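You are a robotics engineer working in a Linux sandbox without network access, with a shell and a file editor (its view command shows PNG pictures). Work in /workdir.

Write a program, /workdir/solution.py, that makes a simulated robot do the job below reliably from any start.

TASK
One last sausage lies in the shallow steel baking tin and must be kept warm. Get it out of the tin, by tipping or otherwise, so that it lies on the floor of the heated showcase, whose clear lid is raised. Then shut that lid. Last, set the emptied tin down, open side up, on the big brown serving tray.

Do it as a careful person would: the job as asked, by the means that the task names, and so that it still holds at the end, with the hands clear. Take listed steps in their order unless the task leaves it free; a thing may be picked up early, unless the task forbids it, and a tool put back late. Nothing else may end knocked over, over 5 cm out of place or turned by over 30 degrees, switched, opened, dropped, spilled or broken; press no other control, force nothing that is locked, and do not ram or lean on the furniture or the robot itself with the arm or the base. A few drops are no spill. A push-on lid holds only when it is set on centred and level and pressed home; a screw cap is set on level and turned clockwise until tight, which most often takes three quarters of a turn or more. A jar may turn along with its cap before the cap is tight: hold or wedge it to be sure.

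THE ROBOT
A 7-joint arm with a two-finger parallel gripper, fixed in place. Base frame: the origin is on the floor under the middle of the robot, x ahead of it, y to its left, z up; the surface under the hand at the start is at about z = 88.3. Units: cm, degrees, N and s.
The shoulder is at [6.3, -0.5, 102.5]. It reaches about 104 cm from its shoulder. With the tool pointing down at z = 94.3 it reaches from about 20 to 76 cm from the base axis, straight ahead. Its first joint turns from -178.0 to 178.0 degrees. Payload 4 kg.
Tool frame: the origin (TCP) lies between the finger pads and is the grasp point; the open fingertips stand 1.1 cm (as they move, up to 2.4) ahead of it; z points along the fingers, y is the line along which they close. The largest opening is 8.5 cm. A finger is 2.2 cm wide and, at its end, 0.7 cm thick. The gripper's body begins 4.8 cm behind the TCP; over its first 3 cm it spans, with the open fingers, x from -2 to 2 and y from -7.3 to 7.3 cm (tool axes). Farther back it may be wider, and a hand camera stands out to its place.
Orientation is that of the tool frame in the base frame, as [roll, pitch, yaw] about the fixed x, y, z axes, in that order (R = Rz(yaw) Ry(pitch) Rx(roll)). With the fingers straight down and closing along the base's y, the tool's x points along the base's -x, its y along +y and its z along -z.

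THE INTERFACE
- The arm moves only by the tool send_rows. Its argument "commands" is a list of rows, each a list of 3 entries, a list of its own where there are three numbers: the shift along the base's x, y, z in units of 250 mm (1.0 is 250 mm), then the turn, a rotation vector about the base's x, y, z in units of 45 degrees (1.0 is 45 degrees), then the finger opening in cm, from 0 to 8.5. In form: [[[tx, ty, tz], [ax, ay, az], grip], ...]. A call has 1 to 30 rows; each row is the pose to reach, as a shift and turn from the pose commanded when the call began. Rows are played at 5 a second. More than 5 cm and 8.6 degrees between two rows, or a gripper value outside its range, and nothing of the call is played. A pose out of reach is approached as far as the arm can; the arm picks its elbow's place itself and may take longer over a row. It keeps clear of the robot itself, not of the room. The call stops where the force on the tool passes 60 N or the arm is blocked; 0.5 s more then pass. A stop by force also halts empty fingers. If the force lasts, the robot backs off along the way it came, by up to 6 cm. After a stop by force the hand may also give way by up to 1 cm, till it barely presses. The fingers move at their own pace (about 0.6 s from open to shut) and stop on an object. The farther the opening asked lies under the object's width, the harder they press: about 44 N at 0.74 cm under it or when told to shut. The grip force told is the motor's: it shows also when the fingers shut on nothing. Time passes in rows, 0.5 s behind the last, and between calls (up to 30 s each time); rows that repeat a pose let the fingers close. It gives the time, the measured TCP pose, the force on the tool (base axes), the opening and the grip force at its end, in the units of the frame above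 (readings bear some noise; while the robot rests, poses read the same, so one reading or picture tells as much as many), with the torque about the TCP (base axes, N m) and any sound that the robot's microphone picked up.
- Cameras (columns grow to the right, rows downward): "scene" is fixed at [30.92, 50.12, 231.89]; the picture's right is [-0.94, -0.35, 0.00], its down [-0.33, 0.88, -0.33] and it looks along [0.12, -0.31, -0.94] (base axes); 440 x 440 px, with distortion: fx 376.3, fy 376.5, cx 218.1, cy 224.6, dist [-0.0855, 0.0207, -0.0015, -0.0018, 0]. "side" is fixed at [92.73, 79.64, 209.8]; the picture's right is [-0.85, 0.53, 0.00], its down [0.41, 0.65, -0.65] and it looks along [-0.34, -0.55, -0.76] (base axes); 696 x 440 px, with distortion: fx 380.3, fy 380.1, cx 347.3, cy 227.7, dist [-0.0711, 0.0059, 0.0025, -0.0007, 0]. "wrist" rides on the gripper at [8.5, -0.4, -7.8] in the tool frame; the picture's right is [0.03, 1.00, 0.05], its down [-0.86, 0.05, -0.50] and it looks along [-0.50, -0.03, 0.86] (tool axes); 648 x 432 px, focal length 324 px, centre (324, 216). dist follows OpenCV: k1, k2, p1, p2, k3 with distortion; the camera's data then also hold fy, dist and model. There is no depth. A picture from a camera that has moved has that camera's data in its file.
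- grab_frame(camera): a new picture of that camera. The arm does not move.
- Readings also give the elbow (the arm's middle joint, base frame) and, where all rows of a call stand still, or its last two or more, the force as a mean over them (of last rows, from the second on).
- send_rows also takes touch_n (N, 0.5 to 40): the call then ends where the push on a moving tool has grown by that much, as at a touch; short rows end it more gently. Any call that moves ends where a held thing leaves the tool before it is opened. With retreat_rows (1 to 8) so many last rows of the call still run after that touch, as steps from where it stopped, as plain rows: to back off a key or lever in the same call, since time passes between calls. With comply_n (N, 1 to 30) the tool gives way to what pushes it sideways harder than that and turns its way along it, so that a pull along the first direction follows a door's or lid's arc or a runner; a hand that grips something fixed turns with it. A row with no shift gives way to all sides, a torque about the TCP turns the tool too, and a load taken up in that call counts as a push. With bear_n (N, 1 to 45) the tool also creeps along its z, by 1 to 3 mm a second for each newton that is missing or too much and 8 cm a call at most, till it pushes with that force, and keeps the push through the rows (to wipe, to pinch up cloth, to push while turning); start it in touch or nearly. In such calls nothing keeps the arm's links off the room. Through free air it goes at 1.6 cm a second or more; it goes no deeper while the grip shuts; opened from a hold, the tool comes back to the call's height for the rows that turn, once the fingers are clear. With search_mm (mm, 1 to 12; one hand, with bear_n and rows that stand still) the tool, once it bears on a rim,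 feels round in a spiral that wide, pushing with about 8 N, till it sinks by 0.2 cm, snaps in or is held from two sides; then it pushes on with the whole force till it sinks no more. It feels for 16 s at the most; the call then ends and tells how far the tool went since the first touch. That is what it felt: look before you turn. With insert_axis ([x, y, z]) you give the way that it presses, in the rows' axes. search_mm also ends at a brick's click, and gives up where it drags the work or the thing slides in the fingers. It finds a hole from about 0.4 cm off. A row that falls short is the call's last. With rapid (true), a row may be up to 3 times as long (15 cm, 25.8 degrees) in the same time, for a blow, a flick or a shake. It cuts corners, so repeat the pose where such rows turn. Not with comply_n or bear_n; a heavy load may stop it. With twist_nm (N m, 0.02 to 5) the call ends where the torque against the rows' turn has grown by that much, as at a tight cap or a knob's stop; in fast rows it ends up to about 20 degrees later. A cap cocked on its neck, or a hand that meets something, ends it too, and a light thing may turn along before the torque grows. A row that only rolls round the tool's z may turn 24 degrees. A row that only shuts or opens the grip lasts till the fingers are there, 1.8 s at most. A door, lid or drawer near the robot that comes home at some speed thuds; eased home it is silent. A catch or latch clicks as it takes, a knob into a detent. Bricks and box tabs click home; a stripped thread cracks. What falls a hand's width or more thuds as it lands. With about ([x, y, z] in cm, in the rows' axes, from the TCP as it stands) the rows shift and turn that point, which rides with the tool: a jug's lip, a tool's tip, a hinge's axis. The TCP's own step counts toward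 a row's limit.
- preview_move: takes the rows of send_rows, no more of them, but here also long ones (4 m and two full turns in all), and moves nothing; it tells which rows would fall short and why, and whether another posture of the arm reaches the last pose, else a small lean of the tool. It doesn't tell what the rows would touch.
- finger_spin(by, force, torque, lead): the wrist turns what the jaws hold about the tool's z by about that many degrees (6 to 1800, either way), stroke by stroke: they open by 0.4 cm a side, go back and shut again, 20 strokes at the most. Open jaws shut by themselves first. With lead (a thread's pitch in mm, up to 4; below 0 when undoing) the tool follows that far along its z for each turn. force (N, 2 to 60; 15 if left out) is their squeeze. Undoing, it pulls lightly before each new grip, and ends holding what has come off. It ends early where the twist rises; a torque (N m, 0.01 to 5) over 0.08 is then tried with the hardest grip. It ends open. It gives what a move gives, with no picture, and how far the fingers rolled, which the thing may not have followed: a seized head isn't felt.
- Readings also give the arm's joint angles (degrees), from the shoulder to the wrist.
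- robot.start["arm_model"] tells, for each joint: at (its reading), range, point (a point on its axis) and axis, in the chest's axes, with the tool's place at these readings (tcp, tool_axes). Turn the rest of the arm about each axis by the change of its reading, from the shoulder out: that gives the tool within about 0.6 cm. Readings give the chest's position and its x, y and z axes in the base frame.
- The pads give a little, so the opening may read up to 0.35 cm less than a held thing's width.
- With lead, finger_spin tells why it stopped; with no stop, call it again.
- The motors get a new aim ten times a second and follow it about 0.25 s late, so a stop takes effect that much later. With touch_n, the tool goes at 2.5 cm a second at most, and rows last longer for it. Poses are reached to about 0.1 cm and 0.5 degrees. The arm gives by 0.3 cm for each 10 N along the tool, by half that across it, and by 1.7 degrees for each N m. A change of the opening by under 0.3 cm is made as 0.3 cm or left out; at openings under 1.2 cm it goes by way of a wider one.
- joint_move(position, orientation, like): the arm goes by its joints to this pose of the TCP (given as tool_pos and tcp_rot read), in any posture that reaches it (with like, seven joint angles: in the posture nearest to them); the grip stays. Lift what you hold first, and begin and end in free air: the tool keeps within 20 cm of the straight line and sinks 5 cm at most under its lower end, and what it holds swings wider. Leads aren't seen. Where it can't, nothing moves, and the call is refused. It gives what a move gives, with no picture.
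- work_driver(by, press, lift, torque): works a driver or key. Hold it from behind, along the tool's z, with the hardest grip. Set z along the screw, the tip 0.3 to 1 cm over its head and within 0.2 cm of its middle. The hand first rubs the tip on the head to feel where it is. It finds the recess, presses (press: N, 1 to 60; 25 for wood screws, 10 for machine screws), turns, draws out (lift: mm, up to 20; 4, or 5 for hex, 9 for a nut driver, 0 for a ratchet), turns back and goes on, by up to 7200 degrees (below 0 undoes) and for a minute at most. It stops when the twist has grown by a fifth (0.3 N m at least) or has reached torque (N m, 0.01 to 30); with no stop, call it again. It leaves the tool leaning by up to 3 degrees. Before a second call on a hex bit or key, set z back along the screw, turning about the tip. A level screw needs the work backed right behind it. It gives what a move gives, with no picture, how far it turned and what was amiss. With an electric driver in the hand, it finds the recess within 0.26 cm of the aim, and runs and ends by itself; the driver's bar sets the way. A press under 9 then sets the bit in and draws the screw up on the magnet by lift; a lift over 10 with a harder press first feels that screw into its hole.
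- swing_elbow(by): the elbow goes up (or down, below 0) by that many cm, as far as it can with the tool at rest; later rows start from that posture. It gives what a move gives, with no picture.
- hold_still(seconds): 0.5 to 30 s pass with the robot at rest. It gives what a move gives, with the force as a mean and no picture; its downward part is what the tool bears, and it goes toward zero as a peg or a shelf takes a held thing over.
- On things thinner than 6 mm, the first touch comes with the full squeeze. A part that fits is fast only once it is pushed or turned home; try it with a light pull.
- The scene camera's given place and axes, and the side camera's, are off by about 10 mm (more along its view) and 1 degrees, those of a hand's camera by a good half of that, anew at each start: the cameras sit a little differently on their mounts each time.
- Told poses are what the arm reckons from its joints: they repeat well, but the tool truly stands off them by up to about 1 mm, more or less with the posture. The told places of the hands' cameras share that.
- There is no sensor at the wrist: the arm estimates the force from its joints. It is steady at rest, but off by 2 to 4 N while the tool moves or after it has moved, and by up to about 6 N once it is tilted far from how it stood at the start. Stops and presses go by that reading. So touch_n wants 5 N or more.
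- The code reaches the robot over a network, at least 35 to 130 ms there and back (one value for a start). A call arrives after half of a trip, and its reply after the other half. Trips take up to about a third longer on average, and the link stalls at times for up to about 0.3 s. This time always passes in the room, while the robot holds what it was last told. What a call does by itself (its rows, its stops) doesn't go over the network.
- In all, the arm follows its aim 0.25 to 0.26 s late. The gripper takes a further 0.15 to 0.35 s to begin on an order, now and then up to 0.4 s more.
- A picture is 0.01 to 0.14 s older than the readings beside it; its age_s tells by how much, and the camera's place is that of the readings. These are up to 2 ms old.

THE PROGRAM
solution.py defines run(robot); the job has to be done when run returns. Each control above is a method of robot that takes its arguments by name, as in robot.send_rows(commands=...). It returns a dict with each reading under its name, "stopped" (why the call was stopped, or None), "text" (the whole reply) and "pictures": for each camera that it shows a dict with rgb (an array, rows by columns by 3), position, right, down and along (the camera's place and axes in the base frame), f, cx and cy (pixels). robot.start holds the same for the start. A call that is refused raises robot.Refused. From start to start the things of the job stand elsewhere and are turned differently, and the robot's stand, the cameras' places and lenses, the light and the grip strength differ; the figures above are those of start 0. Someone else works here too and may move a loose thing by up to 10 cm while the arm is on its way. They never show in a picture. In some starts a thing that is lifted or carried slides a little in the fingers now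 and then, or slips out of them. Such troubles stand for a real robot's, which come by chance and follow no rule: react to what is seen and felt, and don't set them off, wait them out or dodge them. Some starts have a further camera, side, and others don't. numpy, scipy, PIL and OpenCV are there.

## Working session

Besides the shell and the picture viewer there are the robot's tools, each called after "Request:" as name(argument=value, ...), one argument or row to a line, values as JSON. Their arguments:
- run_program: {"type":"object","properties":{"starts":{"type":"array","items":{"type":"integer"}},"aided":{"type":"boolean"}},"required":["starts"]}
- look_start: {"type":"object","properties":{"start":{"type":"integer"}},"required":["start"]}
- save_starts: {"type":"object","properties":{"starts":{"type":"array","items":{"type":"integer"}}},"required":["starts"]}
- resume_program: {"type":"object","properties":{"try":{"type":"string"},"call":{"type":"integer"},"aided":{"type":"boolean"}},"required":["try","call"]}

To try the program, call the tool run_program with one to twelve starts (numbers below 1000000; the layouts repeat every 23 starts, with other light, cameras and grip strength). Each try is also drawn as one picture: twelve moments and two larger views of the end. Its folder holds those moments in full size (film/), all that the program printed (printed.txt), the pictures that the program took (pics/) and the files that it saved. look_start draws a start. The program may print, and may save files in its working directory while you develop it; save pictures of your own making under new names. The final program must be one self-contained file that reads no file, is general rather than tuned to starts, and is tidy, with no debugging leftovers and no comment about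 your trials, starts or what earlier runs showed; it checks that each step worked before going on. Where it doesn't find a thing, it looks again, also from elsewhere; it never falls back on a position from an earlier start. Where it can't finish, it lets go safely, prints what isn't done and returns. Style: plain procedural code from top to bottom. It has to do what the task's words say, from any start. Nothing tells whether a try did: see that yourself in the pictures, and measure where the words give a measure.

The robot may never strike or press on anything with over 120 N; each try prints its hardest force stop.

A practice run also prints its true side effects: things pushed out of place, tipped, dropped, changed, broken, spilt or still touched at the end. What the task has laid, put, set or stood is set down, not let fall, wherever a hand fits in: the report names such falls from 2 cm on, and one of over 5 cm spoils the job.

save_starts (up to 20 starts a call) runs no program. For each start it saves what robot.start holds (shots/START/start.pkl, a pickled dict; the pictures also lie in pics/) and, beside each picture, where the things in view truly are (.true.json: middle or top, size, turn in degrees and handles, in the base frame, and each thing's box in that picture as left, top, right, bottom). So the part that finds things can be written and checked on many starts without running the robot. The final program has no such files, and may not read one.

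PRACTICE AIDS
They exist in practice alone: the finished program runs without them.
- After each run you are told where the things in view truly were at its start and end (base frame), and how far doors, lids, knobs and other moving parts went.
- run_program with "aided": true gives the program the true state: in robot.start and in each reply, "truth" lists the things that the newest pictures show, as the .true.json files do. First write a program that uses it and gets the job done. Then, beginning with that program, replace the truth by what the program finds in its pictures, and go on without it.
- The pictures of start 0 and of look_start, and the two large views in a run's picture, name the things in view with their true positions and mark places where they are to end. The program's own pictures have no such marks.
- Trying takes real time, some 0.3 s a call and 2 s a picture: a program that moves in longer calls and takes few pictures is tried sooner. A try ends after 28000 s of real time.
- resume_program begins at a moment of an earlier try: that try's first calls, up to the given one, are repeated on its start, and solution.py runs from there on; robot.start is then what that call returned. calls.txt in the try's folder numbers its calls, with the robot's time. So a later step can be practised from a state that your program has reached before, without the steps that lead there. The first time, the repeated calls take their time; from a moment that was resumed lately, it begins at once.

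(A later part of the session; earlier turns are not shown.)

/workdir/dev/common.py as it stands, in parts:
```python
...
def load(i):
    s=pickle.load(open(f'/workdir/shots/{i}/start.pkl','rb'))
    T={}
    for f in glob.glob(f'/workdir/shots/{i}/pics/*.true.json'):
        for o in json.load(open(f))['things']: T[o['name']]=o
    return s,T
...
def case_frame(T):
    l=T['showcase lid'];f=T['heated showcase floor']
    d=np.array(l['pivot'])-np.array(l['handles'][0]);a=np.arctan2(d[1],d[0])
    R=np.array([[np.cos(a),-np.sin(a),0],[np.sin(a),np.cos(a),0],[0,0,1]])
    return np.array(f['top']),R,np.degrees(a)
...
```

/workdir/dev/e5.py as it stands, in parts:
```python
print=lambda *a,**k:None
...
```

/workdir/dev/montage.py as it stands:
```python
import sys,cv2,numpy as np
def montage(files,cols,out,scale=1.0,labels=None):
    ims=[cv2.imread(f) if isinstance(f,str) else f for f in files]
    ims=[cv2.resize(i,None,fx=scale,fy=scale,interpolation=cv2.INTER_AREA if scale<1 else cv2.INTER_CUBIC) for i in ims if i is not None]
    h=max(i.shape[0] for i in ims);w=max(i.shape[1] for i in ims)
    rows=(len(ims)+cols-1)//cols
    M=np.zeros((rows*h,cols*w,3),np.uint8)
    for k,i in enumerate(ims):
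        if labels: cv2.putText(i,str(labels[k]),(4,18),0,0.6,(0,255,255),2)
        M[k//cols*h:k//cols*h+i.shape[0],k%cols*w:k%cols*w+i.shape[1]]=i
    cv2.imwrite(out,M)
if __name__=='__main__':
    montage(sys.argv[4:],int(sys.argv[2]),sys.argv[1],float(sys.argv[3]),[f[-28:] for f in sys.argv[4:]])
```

```bash
cd /workdir && cat dev/src/2_vision.py
```

```text
# ---------------------------------------------------------------- pictures

def camera_axes(picture):
    return np.array([picture["right"], picture["down"], picture["along"]], float).T


def remounted(picture, error):
    """The picture with its camera shifted and turned by error, in the camera's own axes."""
    axes = camera_axes(picture)
    right, down, along = (axes @ turn(*error[3:])).T
    return dict(picture, position=picture["position"] + axes @ error[:3], right=right, down=down, along=along)


def project(picture, points):
    """Pixels and depths of points."""
    x, y, depth = ((points - picture["position"]) @ camera_axes(picture)).T
    x, y = x / np.maximum(depth, 1), y / np.maximum(depth, 1)
    if picture.get("dist") is not None:
        k1, k2, p1, p2, k3 = picture["dist"]
        r = np.minimum(x * x + y * y, 2)
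        gain = 1 + r * (k1 + r * (k2 + r * k3))
        x, y = (x * gain + 2 * p1 * x * y + p2 * (r + 2 * x * x),
                y * gain + 2 * p2 * x * y + p1 * (r + 2 * y * y))
    fx, fy = picture["f"], picture.get("fy") or picture["f"]
    return np.stack([picture["cx"] + fx * x, picture["cy"] + fy * y], -1), depth


def rays(picture, columns, rows):
    """Lines of sight of the hand camera's pixels."""
    x, y = (columns - picture["cx"]) / picture["f"], (rows - picture["cy"]) / picture["f"]
    return unit(np.stack([x, y, np.ones_like(x)], -1) @ camera_axes(picture).T)


def in_view(picture, pixels, depth):
    height, width = picture["rgb"].shape[:2]
    seen = (depth > 3) & (pixels > 2).all(1) & (pixels < [width - 3, height - 3]).all(1)
    if "hidden" in picture:
        columns, rows = np.where(seen, pixels.T, 0).astype(int)
        seen &= ~picture["hidden"][rows, columns]
    return seen


def hidden_by(picture, pose, balls):
    """Mask of the pixels that balls, given in tool axes, cover."""
    height, width = picture["rgb"].shape[:2]
    rows, columns = np.mgrid[0:height:3, 0:width:3]
    centres = balls[:, :3] @ pose[1].T + pose[0] - picture["position"]
    ahead = np.maximum(rays(picture, columns, rows) @ centres.T, 0)
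    covered = ((centres ** 2).sum(1) - ahead ** 2 < (balls[:, 3] + 0.5) ** 2).any(-1)
    return cv2.resize(covered.astype(np.uint8), (width, height)) > 0


def snapshot(job):
    """A picture of the hand camera, corrected for its mount, with the fingers masked."""
    picture = remounted(job.robot.grab_frame(camera="wrist")["pictures"]["wrist"], job.mount)
    picture["hidden"] = hidden_by(picture, (job.p, job.R), finger_balls(job.gap))
    return picture


def placed(outline, fits):
    """The outline's rows in the base frame, for one fit after the other."""
    fits = np.atleast_2d(fits)
    back = Rotation.from_euler("xyz", fits[:, 3:6], degrees=True).inv().as_matrix()
    rows = np.tile(outline, (len(fits), 1, 1))
    rows[..., :3] = outline[:, :3] @ back * fits[:, 6, None, None] + fits[:, None, :3]
    rows[..., 3:6] = outline[:, 3:6] @ back
    return rows.reshape(-1, 8)


def drawn(picture, rows):
    """Pixels of placed rows, their normals to the left, and which of them are in view."""
    pixels, depth = project(picture, rows[:, :3])
    along = unit(project(picture, rows[:, :3] + 0.1 * rows[:, 3:6])[0] - pixels)
    normals = along[:, ::-1] * [1, -1]
    pixels = pixels + normals * (rows[:, 6] * picture["f"] / np.maximum(depth, 1))[:, None]
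    return pixels, normals, in_view(picture, pixels, depth)


def edge_maps(picture, reach):
    """How clear an edge lies within reach of each pixel: 16 sided directions, then 8 plain ones."""
    grey = cv2.GaussianBlur(np.log(picture["rgb"].astype(np.float32).mean(2) + 25), (0, 0), 1.0)
    gx, gy = cv2.Sobel(grey, -1, 1, 0) / 8, cv2.Sobel(grey, -1, 0, 1) / 8
    maps = []
    for angle in np.arange(16) * np.pi / 8:
        c, s = np.float32([np.cos(angle), np.sin(angle)])
        strength = np.maximum(0, gx * c + gy * s - 1.5 * abs(gy * c - gx * s)) ** 2
        maps.append(strength / (strength + 0.022 ** 2))
    maps += [np.maximum(maps[k], maps[k + 8]) for k in range(8)]
    disc = cv2.getStructuringElement(cv2.MORPH_ELLIPSE, (2 * reach + 1,) * 2)
    maps = [cv2.GaussianBlur(cv2.dilate(m, disc), (0, 0), 0.5 * reach + 0.3) for m in maps]
    return np.array([m - 0.7 * cv2.blur(m, (8 * reach + 21,) * 2) for m in maps])


def agreement(outline, pictures, fits, slack):
    """For each fit, how well the pictures show the outline to within slack: 0 not at all, 1 fully."""
    total, count = np.zeros(len(fits)), np.zeros(len(fits))
    for picture in pictures:
        distance = np.linalg.norm(placed(outline, fits[0])[:, :3].mean(0) - picture["position"])
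        maps = edge_maps(picture, int(min(12, 0.6 * slack * picture["f"] / distance)))
        for start in range(0, len(fits), 1000):
            part = slice(start, start + 1000)
            rows = placed(outline, fits[part])
            pixels, normals, seen = drawn(picture, rows)
            direction = np.round(np.arctan2(normals[:, 1], normals[:, 0]) * 8 / np.pi).astype(int)
            layer = np.where(rows[:, 7] > 0, direction % 16, 16 + direction % 8)
            u, v = np.where(seen, pixels.T, 0).round().astype(int)
            total[part] += (maps[layer, v, u] * seen).reshape(-1, len(outline)).mean(1)
            count[part] += seen.reshape(-1, len(outline)).mean(1)
    return total / np.maximum(count + 0.2, 1.1)


def search(outline, pictures, middle, span, allowed=None, budget=30000):
    """The best fit within middle +- span, from coarse to fine, and its agreement."""
    middle, span = np.array(middle, float), np.array(span, float)
    size = np.sqrt((outline[:, :3] ** 2).sum(1).mean())
    step = np.array([1, 1, 1, 57 / size, 57 / size, 57 / size, 1 / size])
    slack = 0.3
    while (cells := np.prod(np.maximum(1, 2 * span / (step * slack)))) > budget:
        slack *= 1.2
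    fits = middle + span * RANDOM.uniform(-1, 1, (int(min(budget, 200 + 4 * cells)), 7))
    keep = 300
    while True:
        if allowed:
            fits = fits[allowed(fits)]
        if not len(fits):
            return middle, 0.0
        scores = agreement(outline, pictures, fits, slack)
        fits = fits[np.argsort(-scores)]
        if slack < 0.15:
            return fits[0], scores.max()
        distinct = np.unique(np.round(fits / (1.5 * step * slack)), axis=0, return_index=True)[1]
        fits = fits[np.sort(distinct)][:keep]
        nearby = np.repeat(fits, 15, 0) + 0.45 * step * slack * RANDOM.normal(size=(15 * len(fits), 7))
        fits = np.clip(np.vstack([fits, nearby]), middle - span, middle + span)
        slack, keep = 0.65 * slack, max(40, int(0.6 * keep))


def nearest_edges(picture, rows, reach):
    """For placed sided rows, the strongest edge within reach pixels across each."""
    grey = cv2.GaussianBlur(picture["rgb"].astype(np.float32).mean(2), (0, 0), 0.8)
    pixels, normals, seen = drawn(picture, rows)
    offsets = np.arange(-reach - 1, reach + 1.01, 0.25)
    line = pixels[:, None] + normals[:, None] * offsets[:, None]
    profile = map_coordinates(grey, [line[..., 1], line[..., 0]], order=1, mode="nearest")
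    rise = profile[:, 8:] - profile[:, :-8]
    best = rise.argmax(1)
    seen &= (rise.max(1) > 4) & (best > 0) & (best < rise.shape[1] - 1)
    return pixels + normals * offsets[best + 4, None], normals, seen


def fit_case_and_mount(pictures, case):
    """The showcase's exact fit and the error of the hand camera's mount, from several views."""
    def unpack(x):
        return case + [*x[6:9], 0, 0, x[9], 0], x[:6]

    def views(x):
        fit, error = unpack(x)
        return [(remounted(picture, error), placed(CASE_SHARP, fit)) for picture in pictures]

    def misses(x):
        off = np.concatenate([((drawn(*view)[0] - pixels) * normals).sum(1)[seen]
                              for view, (pixels, normals, seen) in zip(views(x), edges)])
        return np.r_[np.sign(off) * np.sqrt(np.log1p((4 * off / reach) ** 2)), x[:6] / 0.6, x[6:] / 3]

    x = np.zeros(10)
    for reach in (16, 10, 6, 4, 3, 3):
        edges = [nearest_edges(*view, reach) for view in views(x)]
        x = least_squares(misses, x, max_nfev=15).x
    return unpack(x)


def sausage_in(job, picture):
    """The red patch of a sausage's size and shape in a picture of the hand camera, or None."""
    rgb = cv2.GaussianBlur(picture["rgb"].astype(np.float32), (0, 0), 1.0) + 8
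    pale = ~picture["hidden"] & (rgb.min(2) > 0.7 * rgb.max(2)) & (rgb.min(2) > 60)
    if pale.any():
        rgb /= np.median(rgb[pale], axis=0)
    red = (rgb[..., 0] > 0.46 * rgb.sum(2)) & ~picture["hidden"]
    red = cv2.morphologyEx(red.astype(np.uint8), cv2.MORPH_OPEN, np.ones((3, 3), np.uint8))
    count, labels, stats, _ = cv2.connectedComponentsWithStats(red)
    found = []
    for label in 1 + np.flatnonzero(stats[1:, cv2.CC_STAT_AREA] > 60):
        patch = labels == label
        rows, columns = np.nonzero(patch)
        sight = rays(picture, columns, rows)
        if sight[:, 2].max() > -0.3:
            continue
        for inside, surface in ((True, job.case[2]), (False, job.counter + 0.2)):
            points = picture["position"] + sight * ((surface + 1.1 - picture["position"][2]) / sight[:, 2:])
            if (abs(to_own(job.case, points.mean(0))[:2] - [2, 0]) < [22, 30]).all():
                break
        spread, axes = np.linalg.eigh(np.cov(points[:, :2].T))
        width, length = np.sqrt(12 * spread)
        ring = (cv2.dilate(patch.astype(np.uint8), np.ones((17, 17), np.uint8)) > 0) & ~patch
        on_grey = (rgb[ring][:, 0] < 0.39 * rgb[ring].sum(1)).mean()
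        oddness = abs(length - 9.3) / 2.8 + abs(width - 2.25) / 1.3 + 2 * max(0, 0.85 - on_grey)
        if oddness < 1:
            found.append(SimpleNamespace(middle=points.mean(0), width=width, inside=inside, oddness=oddness,
                                         heading=np.degrees(np.arctan2(axes[1, 1], axes[0, 1]))))
    return min(found, key=lambda sausage: sausage.oddness, default=None)
```

```bash
cd /workdir && cat dev/lib0.py && cat dev/t3.py && cat dev/common.py
```

```text
import numpy as np, cv2, pickle
from scipy.spatial.transform import Rotation
np.set_printoptions(precision=2,suppress=True,linewidth=200)
S={}
ARM0={'at': [30.52, -1.02, 25.85, 92.22, 0.65, 88.54, 175.27], 'range': [[-175.0, 175.0], [-126.0, 126.0], [-175.0, 175.0], [2.0, 145.0], [-175.0, 175.0], [-117.0, 117.0], [-175.0, 175.0]], 'point': [[6.0, 0.0, -12.84], [6.27, -0.46, 0.0], [6.27, -1.2, 21.03], [5.9, -0.76, 42.07], [26.62, 1.58, 41.61], [37.17, 2.46, 41.37], [37.22, 2.42, 24.62]], 'axis': [[0.0, 0.0, 1.0], [-0.5079, 0.8614, 0.0], [0.0153, 0.009, -0.9998], [-0.0815, 0.9966, 0.0077], [-0.9964, -0.0816, 0.0227], [-0.0817, 0.9967, -0.0036], [-0.0032, 0.0033, 1.0]], 'slides': [False, False, False, False, False, False, False], 'tcp': [37.27, 2.38, 10.42], 'tool_axes': [[-1.0, 0.0008, -0.0032], [0.0008, 1.0, -0.0033], [0.0032, -0.0033, -1.0]]}
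def rot(axis,deg):
    axis=np.asarray(axis,float);return Rotation.from_rotvec(axis/np.linalg.norm(axis)*np.radians(deg)).as_matrix()
X,Y,Z=np.eye(3)
def tool(heading,lean,roll=0):
    "lean 0: down, 90: level along heading; roll 0: camera outward/up"
    return rot(Z,heading)@rot(Y,-lean)@np.diag([1.,-1,-1])@rot(Z,roll)
def note(r):
    S['r']=r;S['p']=np.array(r['tool_pos']);S['R']=Rotation.from_euler('xyz',r['tcp_rot'],degrees=True).as_matrix();S['q']=np.array(r['joint angles'])
    if r.get('truth'):
        for o in r['truth']: S['T'][o['name']]=o
    return r
def init(robot,start=None):
    start=start or robot.start
    S['robot']=robot;S['T']={};note(start);S['grip']=min(8.5,start['finger_gap'])
    S['m']={k:np.array(v,float) for k,v in start.get('arm_model',ARM0).items()};S['chest']=np.array(start['chest position'])
def fk(q):
    m=S['m'];R=np.eye(3);t=S['chest'].copy();P=[];A=[]
    for i in range(7):
        P.append(R@m['point'][i]+t);A.append(R@m['axis'][i])
        Ri=rot(m['axis'][i],q[i]-m['at'][i]);t=t+R@(m['point'][i]-Ri@m['point'][i]);R=R@Ri
    return R@m['tcp']+t,R@m['tool_axes'].T,np.array(P),np.array(A)
def ik(p,R,q0=None,q3=0):
    if q0 is None:
        w=p-31*R[:,2];q0=[np.degrees(np.arctan2(w[1],w[0]-6)),20,q3,80,0,60,0]
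    q=np.array(q0,float);lim=S['m']['range']
    for k in range(80):
        t,Rt,P,A=fk(q)
        e=np.r_[p-t,30*Rotation.from_matrix(R@Rt.T).as_rotvec()]
        J=np.vstack([np.cross(A,t-P).T,30*A.T])
        Ji=J.T@np.linalg.inv(J@J.T+1.0*np.eye(6))
        b=np.zeros(7);b[2]=np.radians(q3-q[2])*0.5 if k<50 else 0
        dq=np.degrees(Ji@e+(np.eye(7)-Ji@J)@b);dq*=min(1,15/max(abs(dq).max(),1e-9))
        q=np.clip(q+dq,lim[:,0],lim[:,1])
        if abs(dq).max()<0.02:break
    return q,np.linalg.norm(e)
def show(tag=''):
    r=S['r'];print(tag,'t%.1f'%r['clock'],S['p'],np.array(r['tcp_rot']),'F',r['wrist_force'],'M',r['ft_torque'],'gap',r['finger_gap'],r['grasp_force'],'q',S['q'].round(),r['stopped'] or '',r.get('sound',''),flush=True)
def path(poses,grip=None,step=4,turn=7,**kw):
    if grip is not None:S['grip']=grip
    L=[];p0,R0=S['p'],S['R']
    for p,R in poses:
        p=np.array(p,float);v=Rotation.from_matrix(R@R0.T).as_rotvec()
        n=int(max(1,np.ceil(np.linalg.norm(p-p0)/step),np.ceil(np.degrees(np.linalg.norm(v))/turn)))
        L+=[(p0+(p-p0)*k/n,Rotation.from_rotvec(v*k/n).as_matrix()@R0) for k in range(1,n+1)];p0,R0=p,R
    while L:
        rows=[[((p-S['p'])/25).tolist(),(Rotation.from_matrix(R@S['R'].T).as_rotvec(degrees=True)/45).tolist(),float(S['grip'])] for p,R in L[:30]];L=L[30:]
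        r=note(S['robot'].send_rows(commands=rows,**kw))
        if r['stopped']:break
    return r
def move(p=None,R=None,**kw): return path([(S['p'] if p is None else p,S['R'] if R is None else R)],**kw)
def grip(g,n=3):
    S['grip']=g;return note(S['robot'].send_rows(commands=[[[0,0,0],[0,0,0],float(g)]]*n))
def jmove(p,R,q):
    return note(S['robot'].joint_move(position=[float(a) for a in p],orientation=Rotation.from_matrix(R).as_euler('xyz',degrees=True).tolist(),like=[float(a) for a in q]))
def look(c='wrist'):
    r=S['robot'].grab_frame(camera=c)
    if r.get('truth'):
        for o in r['truth']: S['T'][o['name']]=o
    return r['pictures'][c]
def case_frame(T):
    l=T['showcase lid'];d=np.array(l['pivot'])-np.array(l['handles'][0]);a=np.degrees(np.arctan2(d[1],d[0]))
    return np.array(l['pivot'])-rot(Z,a)@[11.2,0,36.5],rot(Z,a),a
import sys,pickle,glob,time
exec(open('src/1_head.py').read()+open('src/2_vision.py').read())
from common import case_frame
np.set_printoptions(precision=2,suppress=True,linewidth=200)
for f in sorted(glob.glob('/workdir/runs/00[78]*/data.pkl'))[int(sys.argv[1])::2]:
    D,T,P=pickle.load(open(f,'rb'));o,C,a=case_frame(T);t0=time.time()
    for p in D.values(): p['hidden']=hidden_by(p,p['tool'][:2],finger_balls(p['tool'][2]))
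    pics=[D[k] for k in('pano45','pano0','cal0','cal1','cal2')]
    x,s=search(CASE_SHARP,pics,[o[0]+4,o[1]-3,o[2]+1,0,0,a+2,1],[8,8,2.5,0,0,6,0])
    case,mount=fit_case_and_mount(pics,x)
    D={k:remounted(p,mount) for k,p in D.items()}
    s2=agreement(CASE_SHARP,[remounted(p,mount) for p in pics],case[None],.1)[0]
    print(f[-16:-9],'case',case[:3]-o,'%.2f s %.2f %.2f'%(case[5]-a,s,s2),'%.0fs'%(time.time()-t0))
    job=SimpleNamespace(case=case,counter=case[2]-8.5,shoulder=np.array([6,0,102.5]))
    l='  saus w%.2f'%(T['sausage']['size'][1]*.229)
    for k,p in D.items():
        z=sausage_in(job,p)
        if z: l+=' %s:%.1f/w%.2f/o%.1f'%(k,np.linalg.norm(z.middle[:2]-T['sausage']['centre'][:2]),z.width,z.oddness)
    print(l)
    pano=[D[k] for k in('pano90','pano45','pano0')]
    def rep(n,x,s,t,ref): return ' %s %.1f %.1f %.3f s%.2f |'%(n,np.linalg.norm(x[:2]-t['centre'][:2]),(x[5]-t['yaw'])%180-90,x[6]*ref/t['size'][0],s)
    near=lambda X:np.hypot(X[:,0]-6,X[:,1])<108
    l=' '+rep('tray',*search(TRAY,pano,[55,0,job.counter,0,0,0,1.03],[60,110,0,0,0,95,.1],near,100000),T['serving tray'],40.3)
    t=T['baking tray']
    l+=rep('tinP',*search(TIN,pano,[45,0,job.counter,0,0,0,1.03],[50,90,0,0,0,95,.1],near,100000),t,30.7)
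    l+=rep('tin',*search(TIN,[D['tin0']],[*t['centre'][:2],job.counter,0,0,0,1.03],[14,14,0,0,0,95,.1]),t,30.7)
    x,s=search(BOWL,pano,[45,0,job.counter,0,0,0,1],[50,90,0,0,0,0,0],near);l+=' bowl %s s%.2f'%(to_own(case,x[:3])[:2].round(),s)
    print(l);l='  lid'
    for ks in(['lid1'],['lid1','lid2'],['lid0','lid1','lid2']):
        x,s=search(LID,[D[k] for k in ks],lid_fit(job,39),[0,0,0,0,41,0,0]);l+=' %.2f s%.2f |'%(x[4]-T['showcase lid']['now'],s)
    print(l,'%.0fs'%(time.time()-t0),flush=True)
import pickle,json,glob,numpy as np,cv2
def load(i):
    s=pickle.load(open(f'/workdir/shots/{i}/start.pkl','rb'))
    T={}
    for f in glob.glob(f'/workdir/shots/{i}/pics/*.true.json'):
        for o in json.load(open(f))['things']: T[o['name']]=o
    return s,T
def proj(p,X):
    X=np.asarray(X,float); d=X-np.array(p['position'])
    x=d@np.array(p['right']);y=d@np.array(p['down']);z=d@np.array(p['along'])
    x=x/z;y=y/z
    if p.get('dist') is not None:
        k1,k2,p1,p2,k3=p['dist'];r=x*x+y*y;g=1+k1*r+k2*r*r+k3*r**3
        x,y=x*g+2*p1*x*y+p2*(r+2*x*x),y*g+p1*(r+2*y*y)+2*p2*x*y
    return np.stack([p['cx']+p['f']*x,p['cy']+p.get('fy',p['f'])*y],-1)
def case_frame(T):
    l=T['showcase lid'];f=T['heated showcase floor']
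    d=np.array(l['pivot'])-np.array(l['handles'][0]);a=np.arctan2(d[1],d[0])
    R=np.array([[np.cos(a),-np.sin(a),0],[np.sin(a),np.cos(a),0],[0,0,1]])
    return np.array(f['top']),R,np.degrees(a)
def loadpic(f):
    p=json.load(open(f.replace('.png','.json')))
    for k in('position','right','down','along'):p[k]=np.array(p[k])
    p['rgb']=cv2.imread(f)[:,:,::-1].copy();return p
```

```bash
cd /workdir && cat dev/e5.py dev/e6.py; cat dev/e4.py | head -80; cat dev/t1.py; python3 -c "
import json;d=json.load(open('shots/0/pics/000_scene.true.json'))
for t in d['things']: print(t)"
```

```text
print=lambda *a,**k:None
def run(robot):
    init(robot);o,C,a=case_frame(S['T']);W=lambda *v:o+C@np.array(v,float)
    T=S['T'];D={}
    def shot(name):
        p=look();p['tool']=(S['p'],S['R'],S['r']['finger_gap']);D[name]=p;print(name,S['q'].round(),'%.0f'%S['r']['clock'],S['r']['stopped'] or '')
    move([28,0,113]);move([28,0,118])
    sg=np.sign(S['q'][6]);print(S['q'])
    path([(S['p'],tool(0,0,180+sg*k)) for k in(90,180)],turn=20);print(S['q'])
    note(robot.swing_elbow(by=30));print(S['q'],S['r']['clock'])
    jmove(S['p'],tool(0,0),[0,-12,0,100,0,90,0]);print(S['q'],S['r']['clock'])
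    sh=np.array([6,0,0]);a0=np.degrees(np.arctan2(o[1],o[0]-6))
    at=lambda az,r,z:sh+rot(Z,az)@[r,0,o[2]+z]
    for k in(90,45,0):
        move(at(a0+k,25,30),tool(a0+k,55));shot('pano%d'%k)
    move(at(a0,27,22),tool(a0-10,45,-80));shot('cal0')
    path([(at(a0,27,22),tool(a0,45,0)),(at(a0,27,22),tool(a0-25,45,80))]);shot('cal1')
    move(at(a0,26,36),tool(a0,85,0));shot('cal2')
    move(W(-37,6,50),tool(a0,90,0));shot('lid0')
    move(W(-37,4,54),tool(a0,85,90),grip=3.2);shot('lid1')
    now=T['showcase lid']['now']
    H=lambda t:W(11.2-39.3*np.cos(np.radians(t-29.5)),0,36.5+39.3*np.sin(np.radians(t-29.5)))
    R=tool(a0,82,90);move(H(now)-8*R[:,2],R);shot('lid2')
    s=np.array(T['sausage']['centre']);az=np.degrees(np.arctan2(s[1],s[0]-6))
    path([(W(-37,4,54),tool(a0,85,90)),(at(a0,25,30),tool(a0,55)),(s+[0,0,25],tool(az,20)),(s+[0,0,16],tool(a,15))],grip=8.5);shot('tin0')
    move(s+[0,0,7],tool(a,12),grip=6);shot('tin1')
    pickle.dump((D,T,robot.start['pictures']),open('data.pkl','wb'))
def run(robot):
    init(robot);show()
    for like in ([0,-12,0,100,0,90,0],S['q']*[.5,0,.5,1,0,1,0]):
        try: jmove(S['p'],tool(0,0),like);show()
        except robot.Refused as e: print(e)
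def tin():
    t=S['T']['baking tray'];return '%s yaw %s tilt %s z %s'%tuple(t[k] for k in('centre','yaw','tilt','foot_top_z'))+' | p %s gap %.2f %.0fN F %s'%(S['p'],S['r']['finger_gap'],S['r']['grasp_force'],S['r']['wrist_force'])
def run(robot):
    init(robot);look('scene');print('arm_model' in robot.start)
    T=S['T']
    for lean,side in [(20,0),(10,0),(30,0)]:
        t=T['baking tray'];c=np.array(t['centre']);b=t['yaw']+90;B=rot(Z,b)
        R=B@rot(Y,-lean)@rot(X,side)@tool(0,0,-90)
        tip=c+B@[-t['size'][1]/2+0.7,0,-0.4]
        p=tip-2.3*R[:,2]
        path([(p+[0,0,6],R),(p+[0,0,1.0],R)],grip=2.2);print('== lean',lean,'side',side,tin())
        grip(1.25,1)
        move(p-[0,0,1],R,touch_n=6,step=0.2);print('touch',tin())
        grip(0,3);print('shut',tin());p=S['p']
        move(S['p']+[0,0,3],R,step=1);print('lift',tin())
        move(S['p']+[0,0,7],R,step=2);print('lift',tin())
        path([(S['p']+[0,-6,0],R),(S['p'],R)],step=3);print('shake',tin())
        move(p+[0,0,0.2],R,step=1.5);print('down',tin())
        grip(1.5,1);move(S['p']-3*R[:,2],R)
from vis0 import *
from common import *
import time,sys
def facing(X):
    a=np.radians(X[:,5]);ahead=(X[:,0]-6)*np.cos(a)+X[:,1]*np.sin(a);r=np.hypot(X[:,0]-6,X[:,1])
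    return (ahead>50)&(r<100)
out=[]
for i in range(int(sys.argv[1]),int(sys.argv[2])):
    s,T=load(i);o,C,a=case_frame(T);l='%d'%i
    for c in('scene','side'):
        if c not in s['pictures']:continue
        t=time.time();x,sc=search(CASE,[s['pictures'][c]],[50,0,97,0,0,0,1],[55,100,1,0,0,75,0],facing,150000)
        l+=' | %s %.1f %.1f s%.2f %.0fs'%(c,np.linalg.norm(x[:2]-o[:2]),x[5]-a,sc,time.time()-t)
    print(l,flush=True)
{'name': 'sausage', 'centre': [37.2, 20.6, 89.9], 'size': [2.8, 9.9, 2.4], 'yaw': -89.0, 'tilt': 2, 'foot_top_z': [88.6, 91.3], 'box': [223, 264, 249, 278]}
{'name': 'heated showcase floor', 'top': [74.9, -14.5, 97.0], 'size': [54.0, 34.0], 'yaw': -89.0}
{'name': 'showcase lid', 'centre': [69.5, -14.6, 142.6], 'handles': [[49.6, -14.9, 148.3]], 'moves': 'turns', 'axis': [-0.02, 1.0, 0.0], 'pivot': [86.1, -14.3, 133.5], 'now': 51.6, 'shut_open': [0.0, 72.0], 'box': [91, 1, 283, 189]}
{'name': 'baking tray', 'centre': [37.2, 20.8, 89.1], 'size': [30.7, 16.3, 1.4], 'yaw': -89.0, 'tilt': 1, 'foot_top_z': [88.3, 90.0], 'box': [203, 230, 267, 316]}
{'name': 'serving tray', 'centre': [69.7, 52.1, 89.5], 'size': [40.3, 29.7, 1.9], 'yaw': 178.0, 'tilt': 0, 'foot_top_z': [88.5, 90.4], 'box': [58, 263, 187, 379]}
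```

View /workdir/start0/pics/000_side.png

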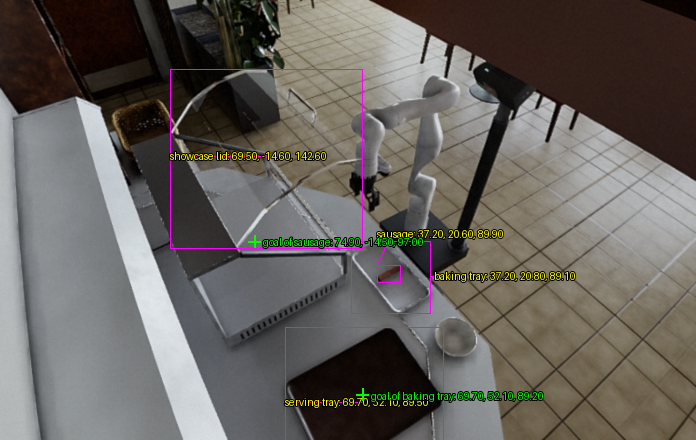

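```bash
cd /workdir/dev && cat > l1.py <<'E'
from common import *
np.set_printoptions(precision=1,suppress=True,linewidth=200)
for i in range(32):
    s,T=load(i);o,C,a=case_frame(T);f=lambda p:((np.array(p)-o)@C)[:2]
    sh=np.array([6,0,102.5]);t=T['baking tray'];y=T['serving tray']
    d=lambda p:(np.hypot(p[0]-6,p[1]),np.degrees(np.arctan2(p[1],p[0]-6)))
    print(i,'yaw %.0f'%a,'sh',f(sh),'tin',f(t['centre']),'r%.0f b%.0f'%d(t['centre']),'%.0f'%((t['yaw']-a)%180),'tray',f(y['centre']),'r%.0f b%.0f'%d(y['centre']),'%.0f'%((y['yaw']-a)%180),y['size'],t['size'],[k for k in T if k not in('sausage','heated showcase floor','showcase lid','baking tray','serving tray')])
E
python3 l1.py; cat e2.py e3.py
```

```text
0 yaw 1 sh [-68.7  15.6] tin [-37.1  35.9] r37 b34 90 tray [-4.1 66.7] r82 b39 177 [40.3, 29.7, 1.9] [30.7, 16.3, 1.4] []
1 yaw -1 sh [-60.9  15.7] tin [-37.1  36.9] r32 b41 90 tray [-4.8 78.3] r84 b47 152 [40.2, 29.7, 1.9] [30.7, 16.3, 1.4] []
2 yaw 1 sh [-71.1  34.3] tin [-36.9  34.8] r34 b2 90 tray [ 1.3 71.7] r81 b29 168 [40.8, 30.1, 1.9] [31.1, 16.5, 1.5] []
3 yaw -1 sh [-68.6  23. ] tin [-37.1  21.9] r32 b-3 90 tray [ 0.7 57.7] r78 b25 95 [42.9, 31.6, 2.0] [32.7, 17.4, 1.5] ['cereal bowl', 'showcase heat dial']
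4 yaw 5 sh [-64.3  18.4] tin [-37.   33.8] r31 b34 90 tray [-0.3 69.7] r82 b43 116 [41.4, 30.6, 2.0] [31.6, 16.8, 1.5] []
5 yaw 2 sh [-62.6  37. ] tin [-30.7  29. ] r33 b-12 90 tray [17.8 63.1] r85 b20 153 [39.7, 29.3, 1.9] [30.3, 16.1, 1.4] ['cereal bowl']
6 yaw -0 sh [-63.9  38.2] tin [-36.9  33. ] r27 b-11 90 tray [ 7.8 73.5] r80 b26 82 [39.8, 29.4, 1.9] [30.3, 16.1, 1.4] ['cereal bowl']
7 yaw -2 sh [-62.9  18.2] tin [-31.7  29. ] r33 b17 90 tray [ 7.7 57.2] r81 b27 43 [42.2, 31.2, 2.0] [32.2, 17.1, 1.5] ['showcase heat dial']
8 yaw 5 sh [-63.3  22.1] tin [-36.9  32.8] r28 b27 90 tray [ 7.9 74.4] r88 b42 157 [41.6, 30.7, 2.0] [31.7, 16.8, 1.5] []
9 yaw 1 sh [-62.7  23.3] tin [-37.   44.9] r34 b41 90 tray [ 6.8 71.3] r85 b36 117 [40.8, 30.1, 1.9] [31.1, 16.5, 1.5] []
10 yaw 1 sh [-65.2  17. ] tin [-37.   32.9] r32 b30 90 tray [-2.  69.2] r82 b40 102 [40.2, 29.6, 1.9] [30.6, 16.3, 1.4] []
11 yaw -5 sh [-68.2  16.3] tin [-37.1  44.8] r42 b37 90 tray [ 4.3 60.9] r85 b26 94 [43.2, 31.9, 2.1] [32.9, 17.5, 1.5] []
12 yaw -7 sh [-72.9  21.9] tin [-37.   24.4] r36 b-3 90 tray [ 2.  54.3] r82 b17 87 [41.8, 30.9, 2.0] [31.9, 16.9, 1.5] []
13 yaw 1 sh [-64.5  26.5] tin [-37.   47.1] r34 b38 90 tray [ 6.  59.8] r78 b26 58 [44.0, 32.5, 2.1] [33.5, 17.8, 1.6] []
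14 yaw 40 sh [-74.7  34.8] tin [-37.   23.8] r39 b24 90 tray [ 9.2 64.4] r89 b59 129 [39.4, 29.1, 1.9] [30.0, 15.9, 1.4] ['showcase heat dial']
15 yaw 2 sh [-69.3  23. ] tin [-33.1  29. ] r37 b11 90 tray [ 6.6 64.7] r87 b30 4 [39.5, 29.2, 1.9] [30.1, 16.0, 1.4] []
16 yaw -38 sh [-65.4  51.4] tin [-36.9  33.8] r33 b-70 89 tray [12.6 57.8] r78 b-34 161 [42.7, 31.5, 2.0] [32.5, 17.3, 1.5] ['cereal bowl', 'bread plate']
17 yaw 4 sh [-68.7  44.6] tin [-37.  45.] r32 b5 90 tray [-6.5 78.6] r71 b33 10 [41.4, 30.5, 2.0] [31.5, 16.7, 1.5] ['cereal bowl']
18 yaw 45 sh [-76.3  34.1] tin [-37.1  40. ] r40 b54 90 tray [ 6.6 71.3] r91 b70 135 [42.8, 31.6, 2.0] [32.6, 17.3, 1.5] []
19 yaw -1 sh [-64.1   9.8] tin [-37.   33.7] r36 b41 90 tray [ 6.3 75.8] r96 b42 94 [42.5, 31.4, 2.0] [32.4, 17.2, 1.5] []
20 yaw -49 sh [-70.1  28.7] tin [-37.1  32.6] r33 b-42 90 tray [ 6.7 71.2] r88 b-20 136 [38.9, 28.7, 1.9] [29.6, 15.7, 1.4] ['cereal bowl']
21 yaw -5 sh [-68.7  25.9] tin [-37.  34.] r33 b10 90 tray [-0.9 73. ] r82 b30 114 [38.9, 28.7, 1.9] [29.6, 15.7, 1.4] []
22 yaw 0 sh [-67.   24.9] tin [-30.5  29. ] r37 b7 90 tray [-1.1 66.1] r78 b33 96 [45.3, 33.4, 2.2] [34.5, 18.3, 1.6] []
23 yaw 1 sh [-68.7  15.6] tin [-37.1  35.9] r37 b34 90 tray [-4.1 66.7] r82 b39 177 [40.3, 29.7, 1.9] [30.7, 16.3, 1.4] []
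24 yaw -1 sh [-60.9  15.7] tin [-37.1  36.9] r32 b41 90 tray [-4.8 78.3] r84 b47 152 [40.2, 29.7, 1.9] [30.7, 16.3, 1.4] ['breakfast plate']
25 yaw 1 sh [-71.1  34.3] tin [-36.9  34.8] r34 b2 90 tray [ 1.3 71.7] r81 b29 168 [40.8, 30.1, 1.9] [31.1, 16.5, 1.5] ['breakfast plate']
26 yaw -1 sh [-68.6  23. ] tin [-37.1  21.9] r32 b-3 90 tray [ 0.7 57.7] r78 b25 95 [42.9, 31.6, 2.0] [32.7, 17.4, 1.5] ['cereal bowl', 'showcase heat dial']
27 yaw 5 sh [-64.3  18.4] tin [-37.   33.8] r31 b34 90 tray [-0.3 69.7] r82 b43 116 [41.4, 30.6, 2.0] [31.6, 16.8, 1.5] []
28 yaw 2 sh [-62.6  37. ] tin [-30.7  29. ] r33 b-12 90 tray [17.8 63.1] r85 b20 153 [39.7, 29.3, 1.9] [30.3, 16.1, 1.4] ['cereal bowl']
29 yaw -0 sh [-63.9  38.2] tin [-36.9  33. ] r27 b-11 90 tray [ 7.8 73.5] r80 b26 82 [39.8, 29.4, 1.9] [30.3, 16.1, 1.4] ['cereal bowl']
30 yaw -2 sh [-62.9  18.2] tin [-31.7  29. ] r33 b17 90 tray [ 7.7 57.2] r81 b27 43 [42.2, 31.2, 2.0] [32.2, 17.1, 1.5] []
31 yaw 5 sh [-63.3  22.1] tin [-36.9  32.8] r28 b27 90 tray [ 7.9 74.4] r88 b42 157 [41.6, 30.7, 2.0] [31.7, 16.8, 1.5] []
def run(robot):
    init(robot);o,C,a=case_frame(S['T']);W=lambda *v:o+C@np.array(v,float)
    T=S['T']
    move([30,0,113])
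    R=tool(0,0);q,e=ik(S['p'],R);jmove(S['p'],R,q)
    s=np.array(T['sausage']['centre']);R=tool(a,20)
    g=s+[0,0,1.7]-C@[0.5,0,0]
    move(g+[0,0,6],R,grip=5);show('above')
    move(g-[0,0,2],R,touch_n=6,step=0.5);show('touch')
    move(S['p']+[0,0,0.35],R);show()
    for w in [3.2,2.8,2.5,2.2,1.9]:
        grip(w);show('grip %s'%w)
        if S['r']['grasp_force']>3:break
    look()
    move(S['p']+[0,0,5],R);show('lift');look();print(T['sausage'])
    path([(W(-37,33,19),tool(a,30)),(W(-33,15,20),tool(a,50)),(W(-20,15,19),tool(a,50)),(W(-10,15,17),tool(a,45)),(W(-8,15,10),tool(a,30)),(W(-8,15,5),R)]);show('in');look('side')
    move(W(-8,15,1),R,touch_n=6,step=0.5);show('touch');print(T['sausage'])
    grip(4.5);print(T['sausage'])
    path([(W(-8,15,5),R),(W(-8,15,10),tool(a,30)),(W(-10,15,17),tool(a,45)),(W(-20,15,19),tool(a,50))]);look()
    move(W(-35,10,22),tool(a,50));show('out')
    now=T['showcase lid']['now']
    H=lambda t:W(11.2-39.3*np.cos(np.radians(t-29.5)),0,36.5+39.3*np.sin(np.radians(t-29.5)))
    R=tool(a,75,90)
    path([(W(-38,0,36),tool(a,65,45)),(H(now)-8*R[:,2],R)],grip=3.0);show('pre');look()
    move(H(now)-0.3*R[:,2],R,touch_n=6,step=1);show('at');look();look('side')
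    grip(1.8)
    for t in np.arange(now-5,-5,-5):
        t=max(t,0);R=tool(a,60+15*t/now,90)
        r=move(H(t)-0.3*R[:,2],R,step=1);show('%.1f'%t);print('   ',T['showcase lid']['now'],[l for l in r['text'].split('\n') if 'sound' in l or 'hear' in l])
    look();look('side')
    grip(3);move(S['p']-6*R[:,2],R);show();look();print(T['showcase lid'])
def tin():
    t=S['T']['baking tray'];return {k:t[k] for k in('centre','yaw','tilt','foot_top_z')}
def run(robot):
    init(robot);o,C,a=case_frame(S['T']);W=lambda *v:o+C@np.array(v,float)
    T=S['T']
    move([30,0,113])
    R=tool(0,0);q,e=ik(S['p'],R);jmove(S['p'],R,q)
    s=np.array(T['sausage']['centre']);R=tool(a,20)
    g=s+[0,0,1.6]-C@[0.5,0,0]
    path([(g+[0,0,6],R),(g,R)],grip=5);grip(1.9);path([(g+[0,0,5],R),(g+[0,-35,5],R),(g+[0,-35,-0.3],R)]);grip(5);move(g+[0,-35,10],R)
    for lean,side in [(0,0),(20,0),(40,0),(0,35),(25,25)]:
        t=T['baking tray'];c=np.array(t['centre']);b=t['yaw']+90;B=rot(Z,b)
        R=B@rot(Y,-lean)@rot(X,side)@tool(0,0,-90)
        tip=c+B@[-t['size'][1]/2+0.6,0,-0.4]
        p=tip-2.3*R[:,2]
        move(p+[0,0,6],R,grip=3.0);print('== lean',lean,'side',side,tin())
        move(p+[0,0,2.5],R);
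        move(p-[0,0,1],R,touch_n=6,step=0.4);print('touch',S['p']-p,tin())
        move(S['p']+[0,0,0.25],R)
        grip(0,5);show('shut');print(tin())
        move(S['p']+[0,0,8],R,step=1);show('lift');print(tin());look()
        note(robot.hold_still(seconds=3));print(tin())
        path([(S['p']+[0,-6,0],R),(S['p'],R)],step=3);print(tin())
        move(p,R,touch_n=6,step=0.5);print('down',S['p']-p,tin())
        grip(3);move(S['p']+[0,0,6],R);print(tin())
```

```bash
cd /workdir && python3 dev/montage.py dev/out/m.png 6 0.6 $(for i in $(seq 0 22); do echo shots/$i/pics/000_scene.png; done)
```

```text
(no output)
```

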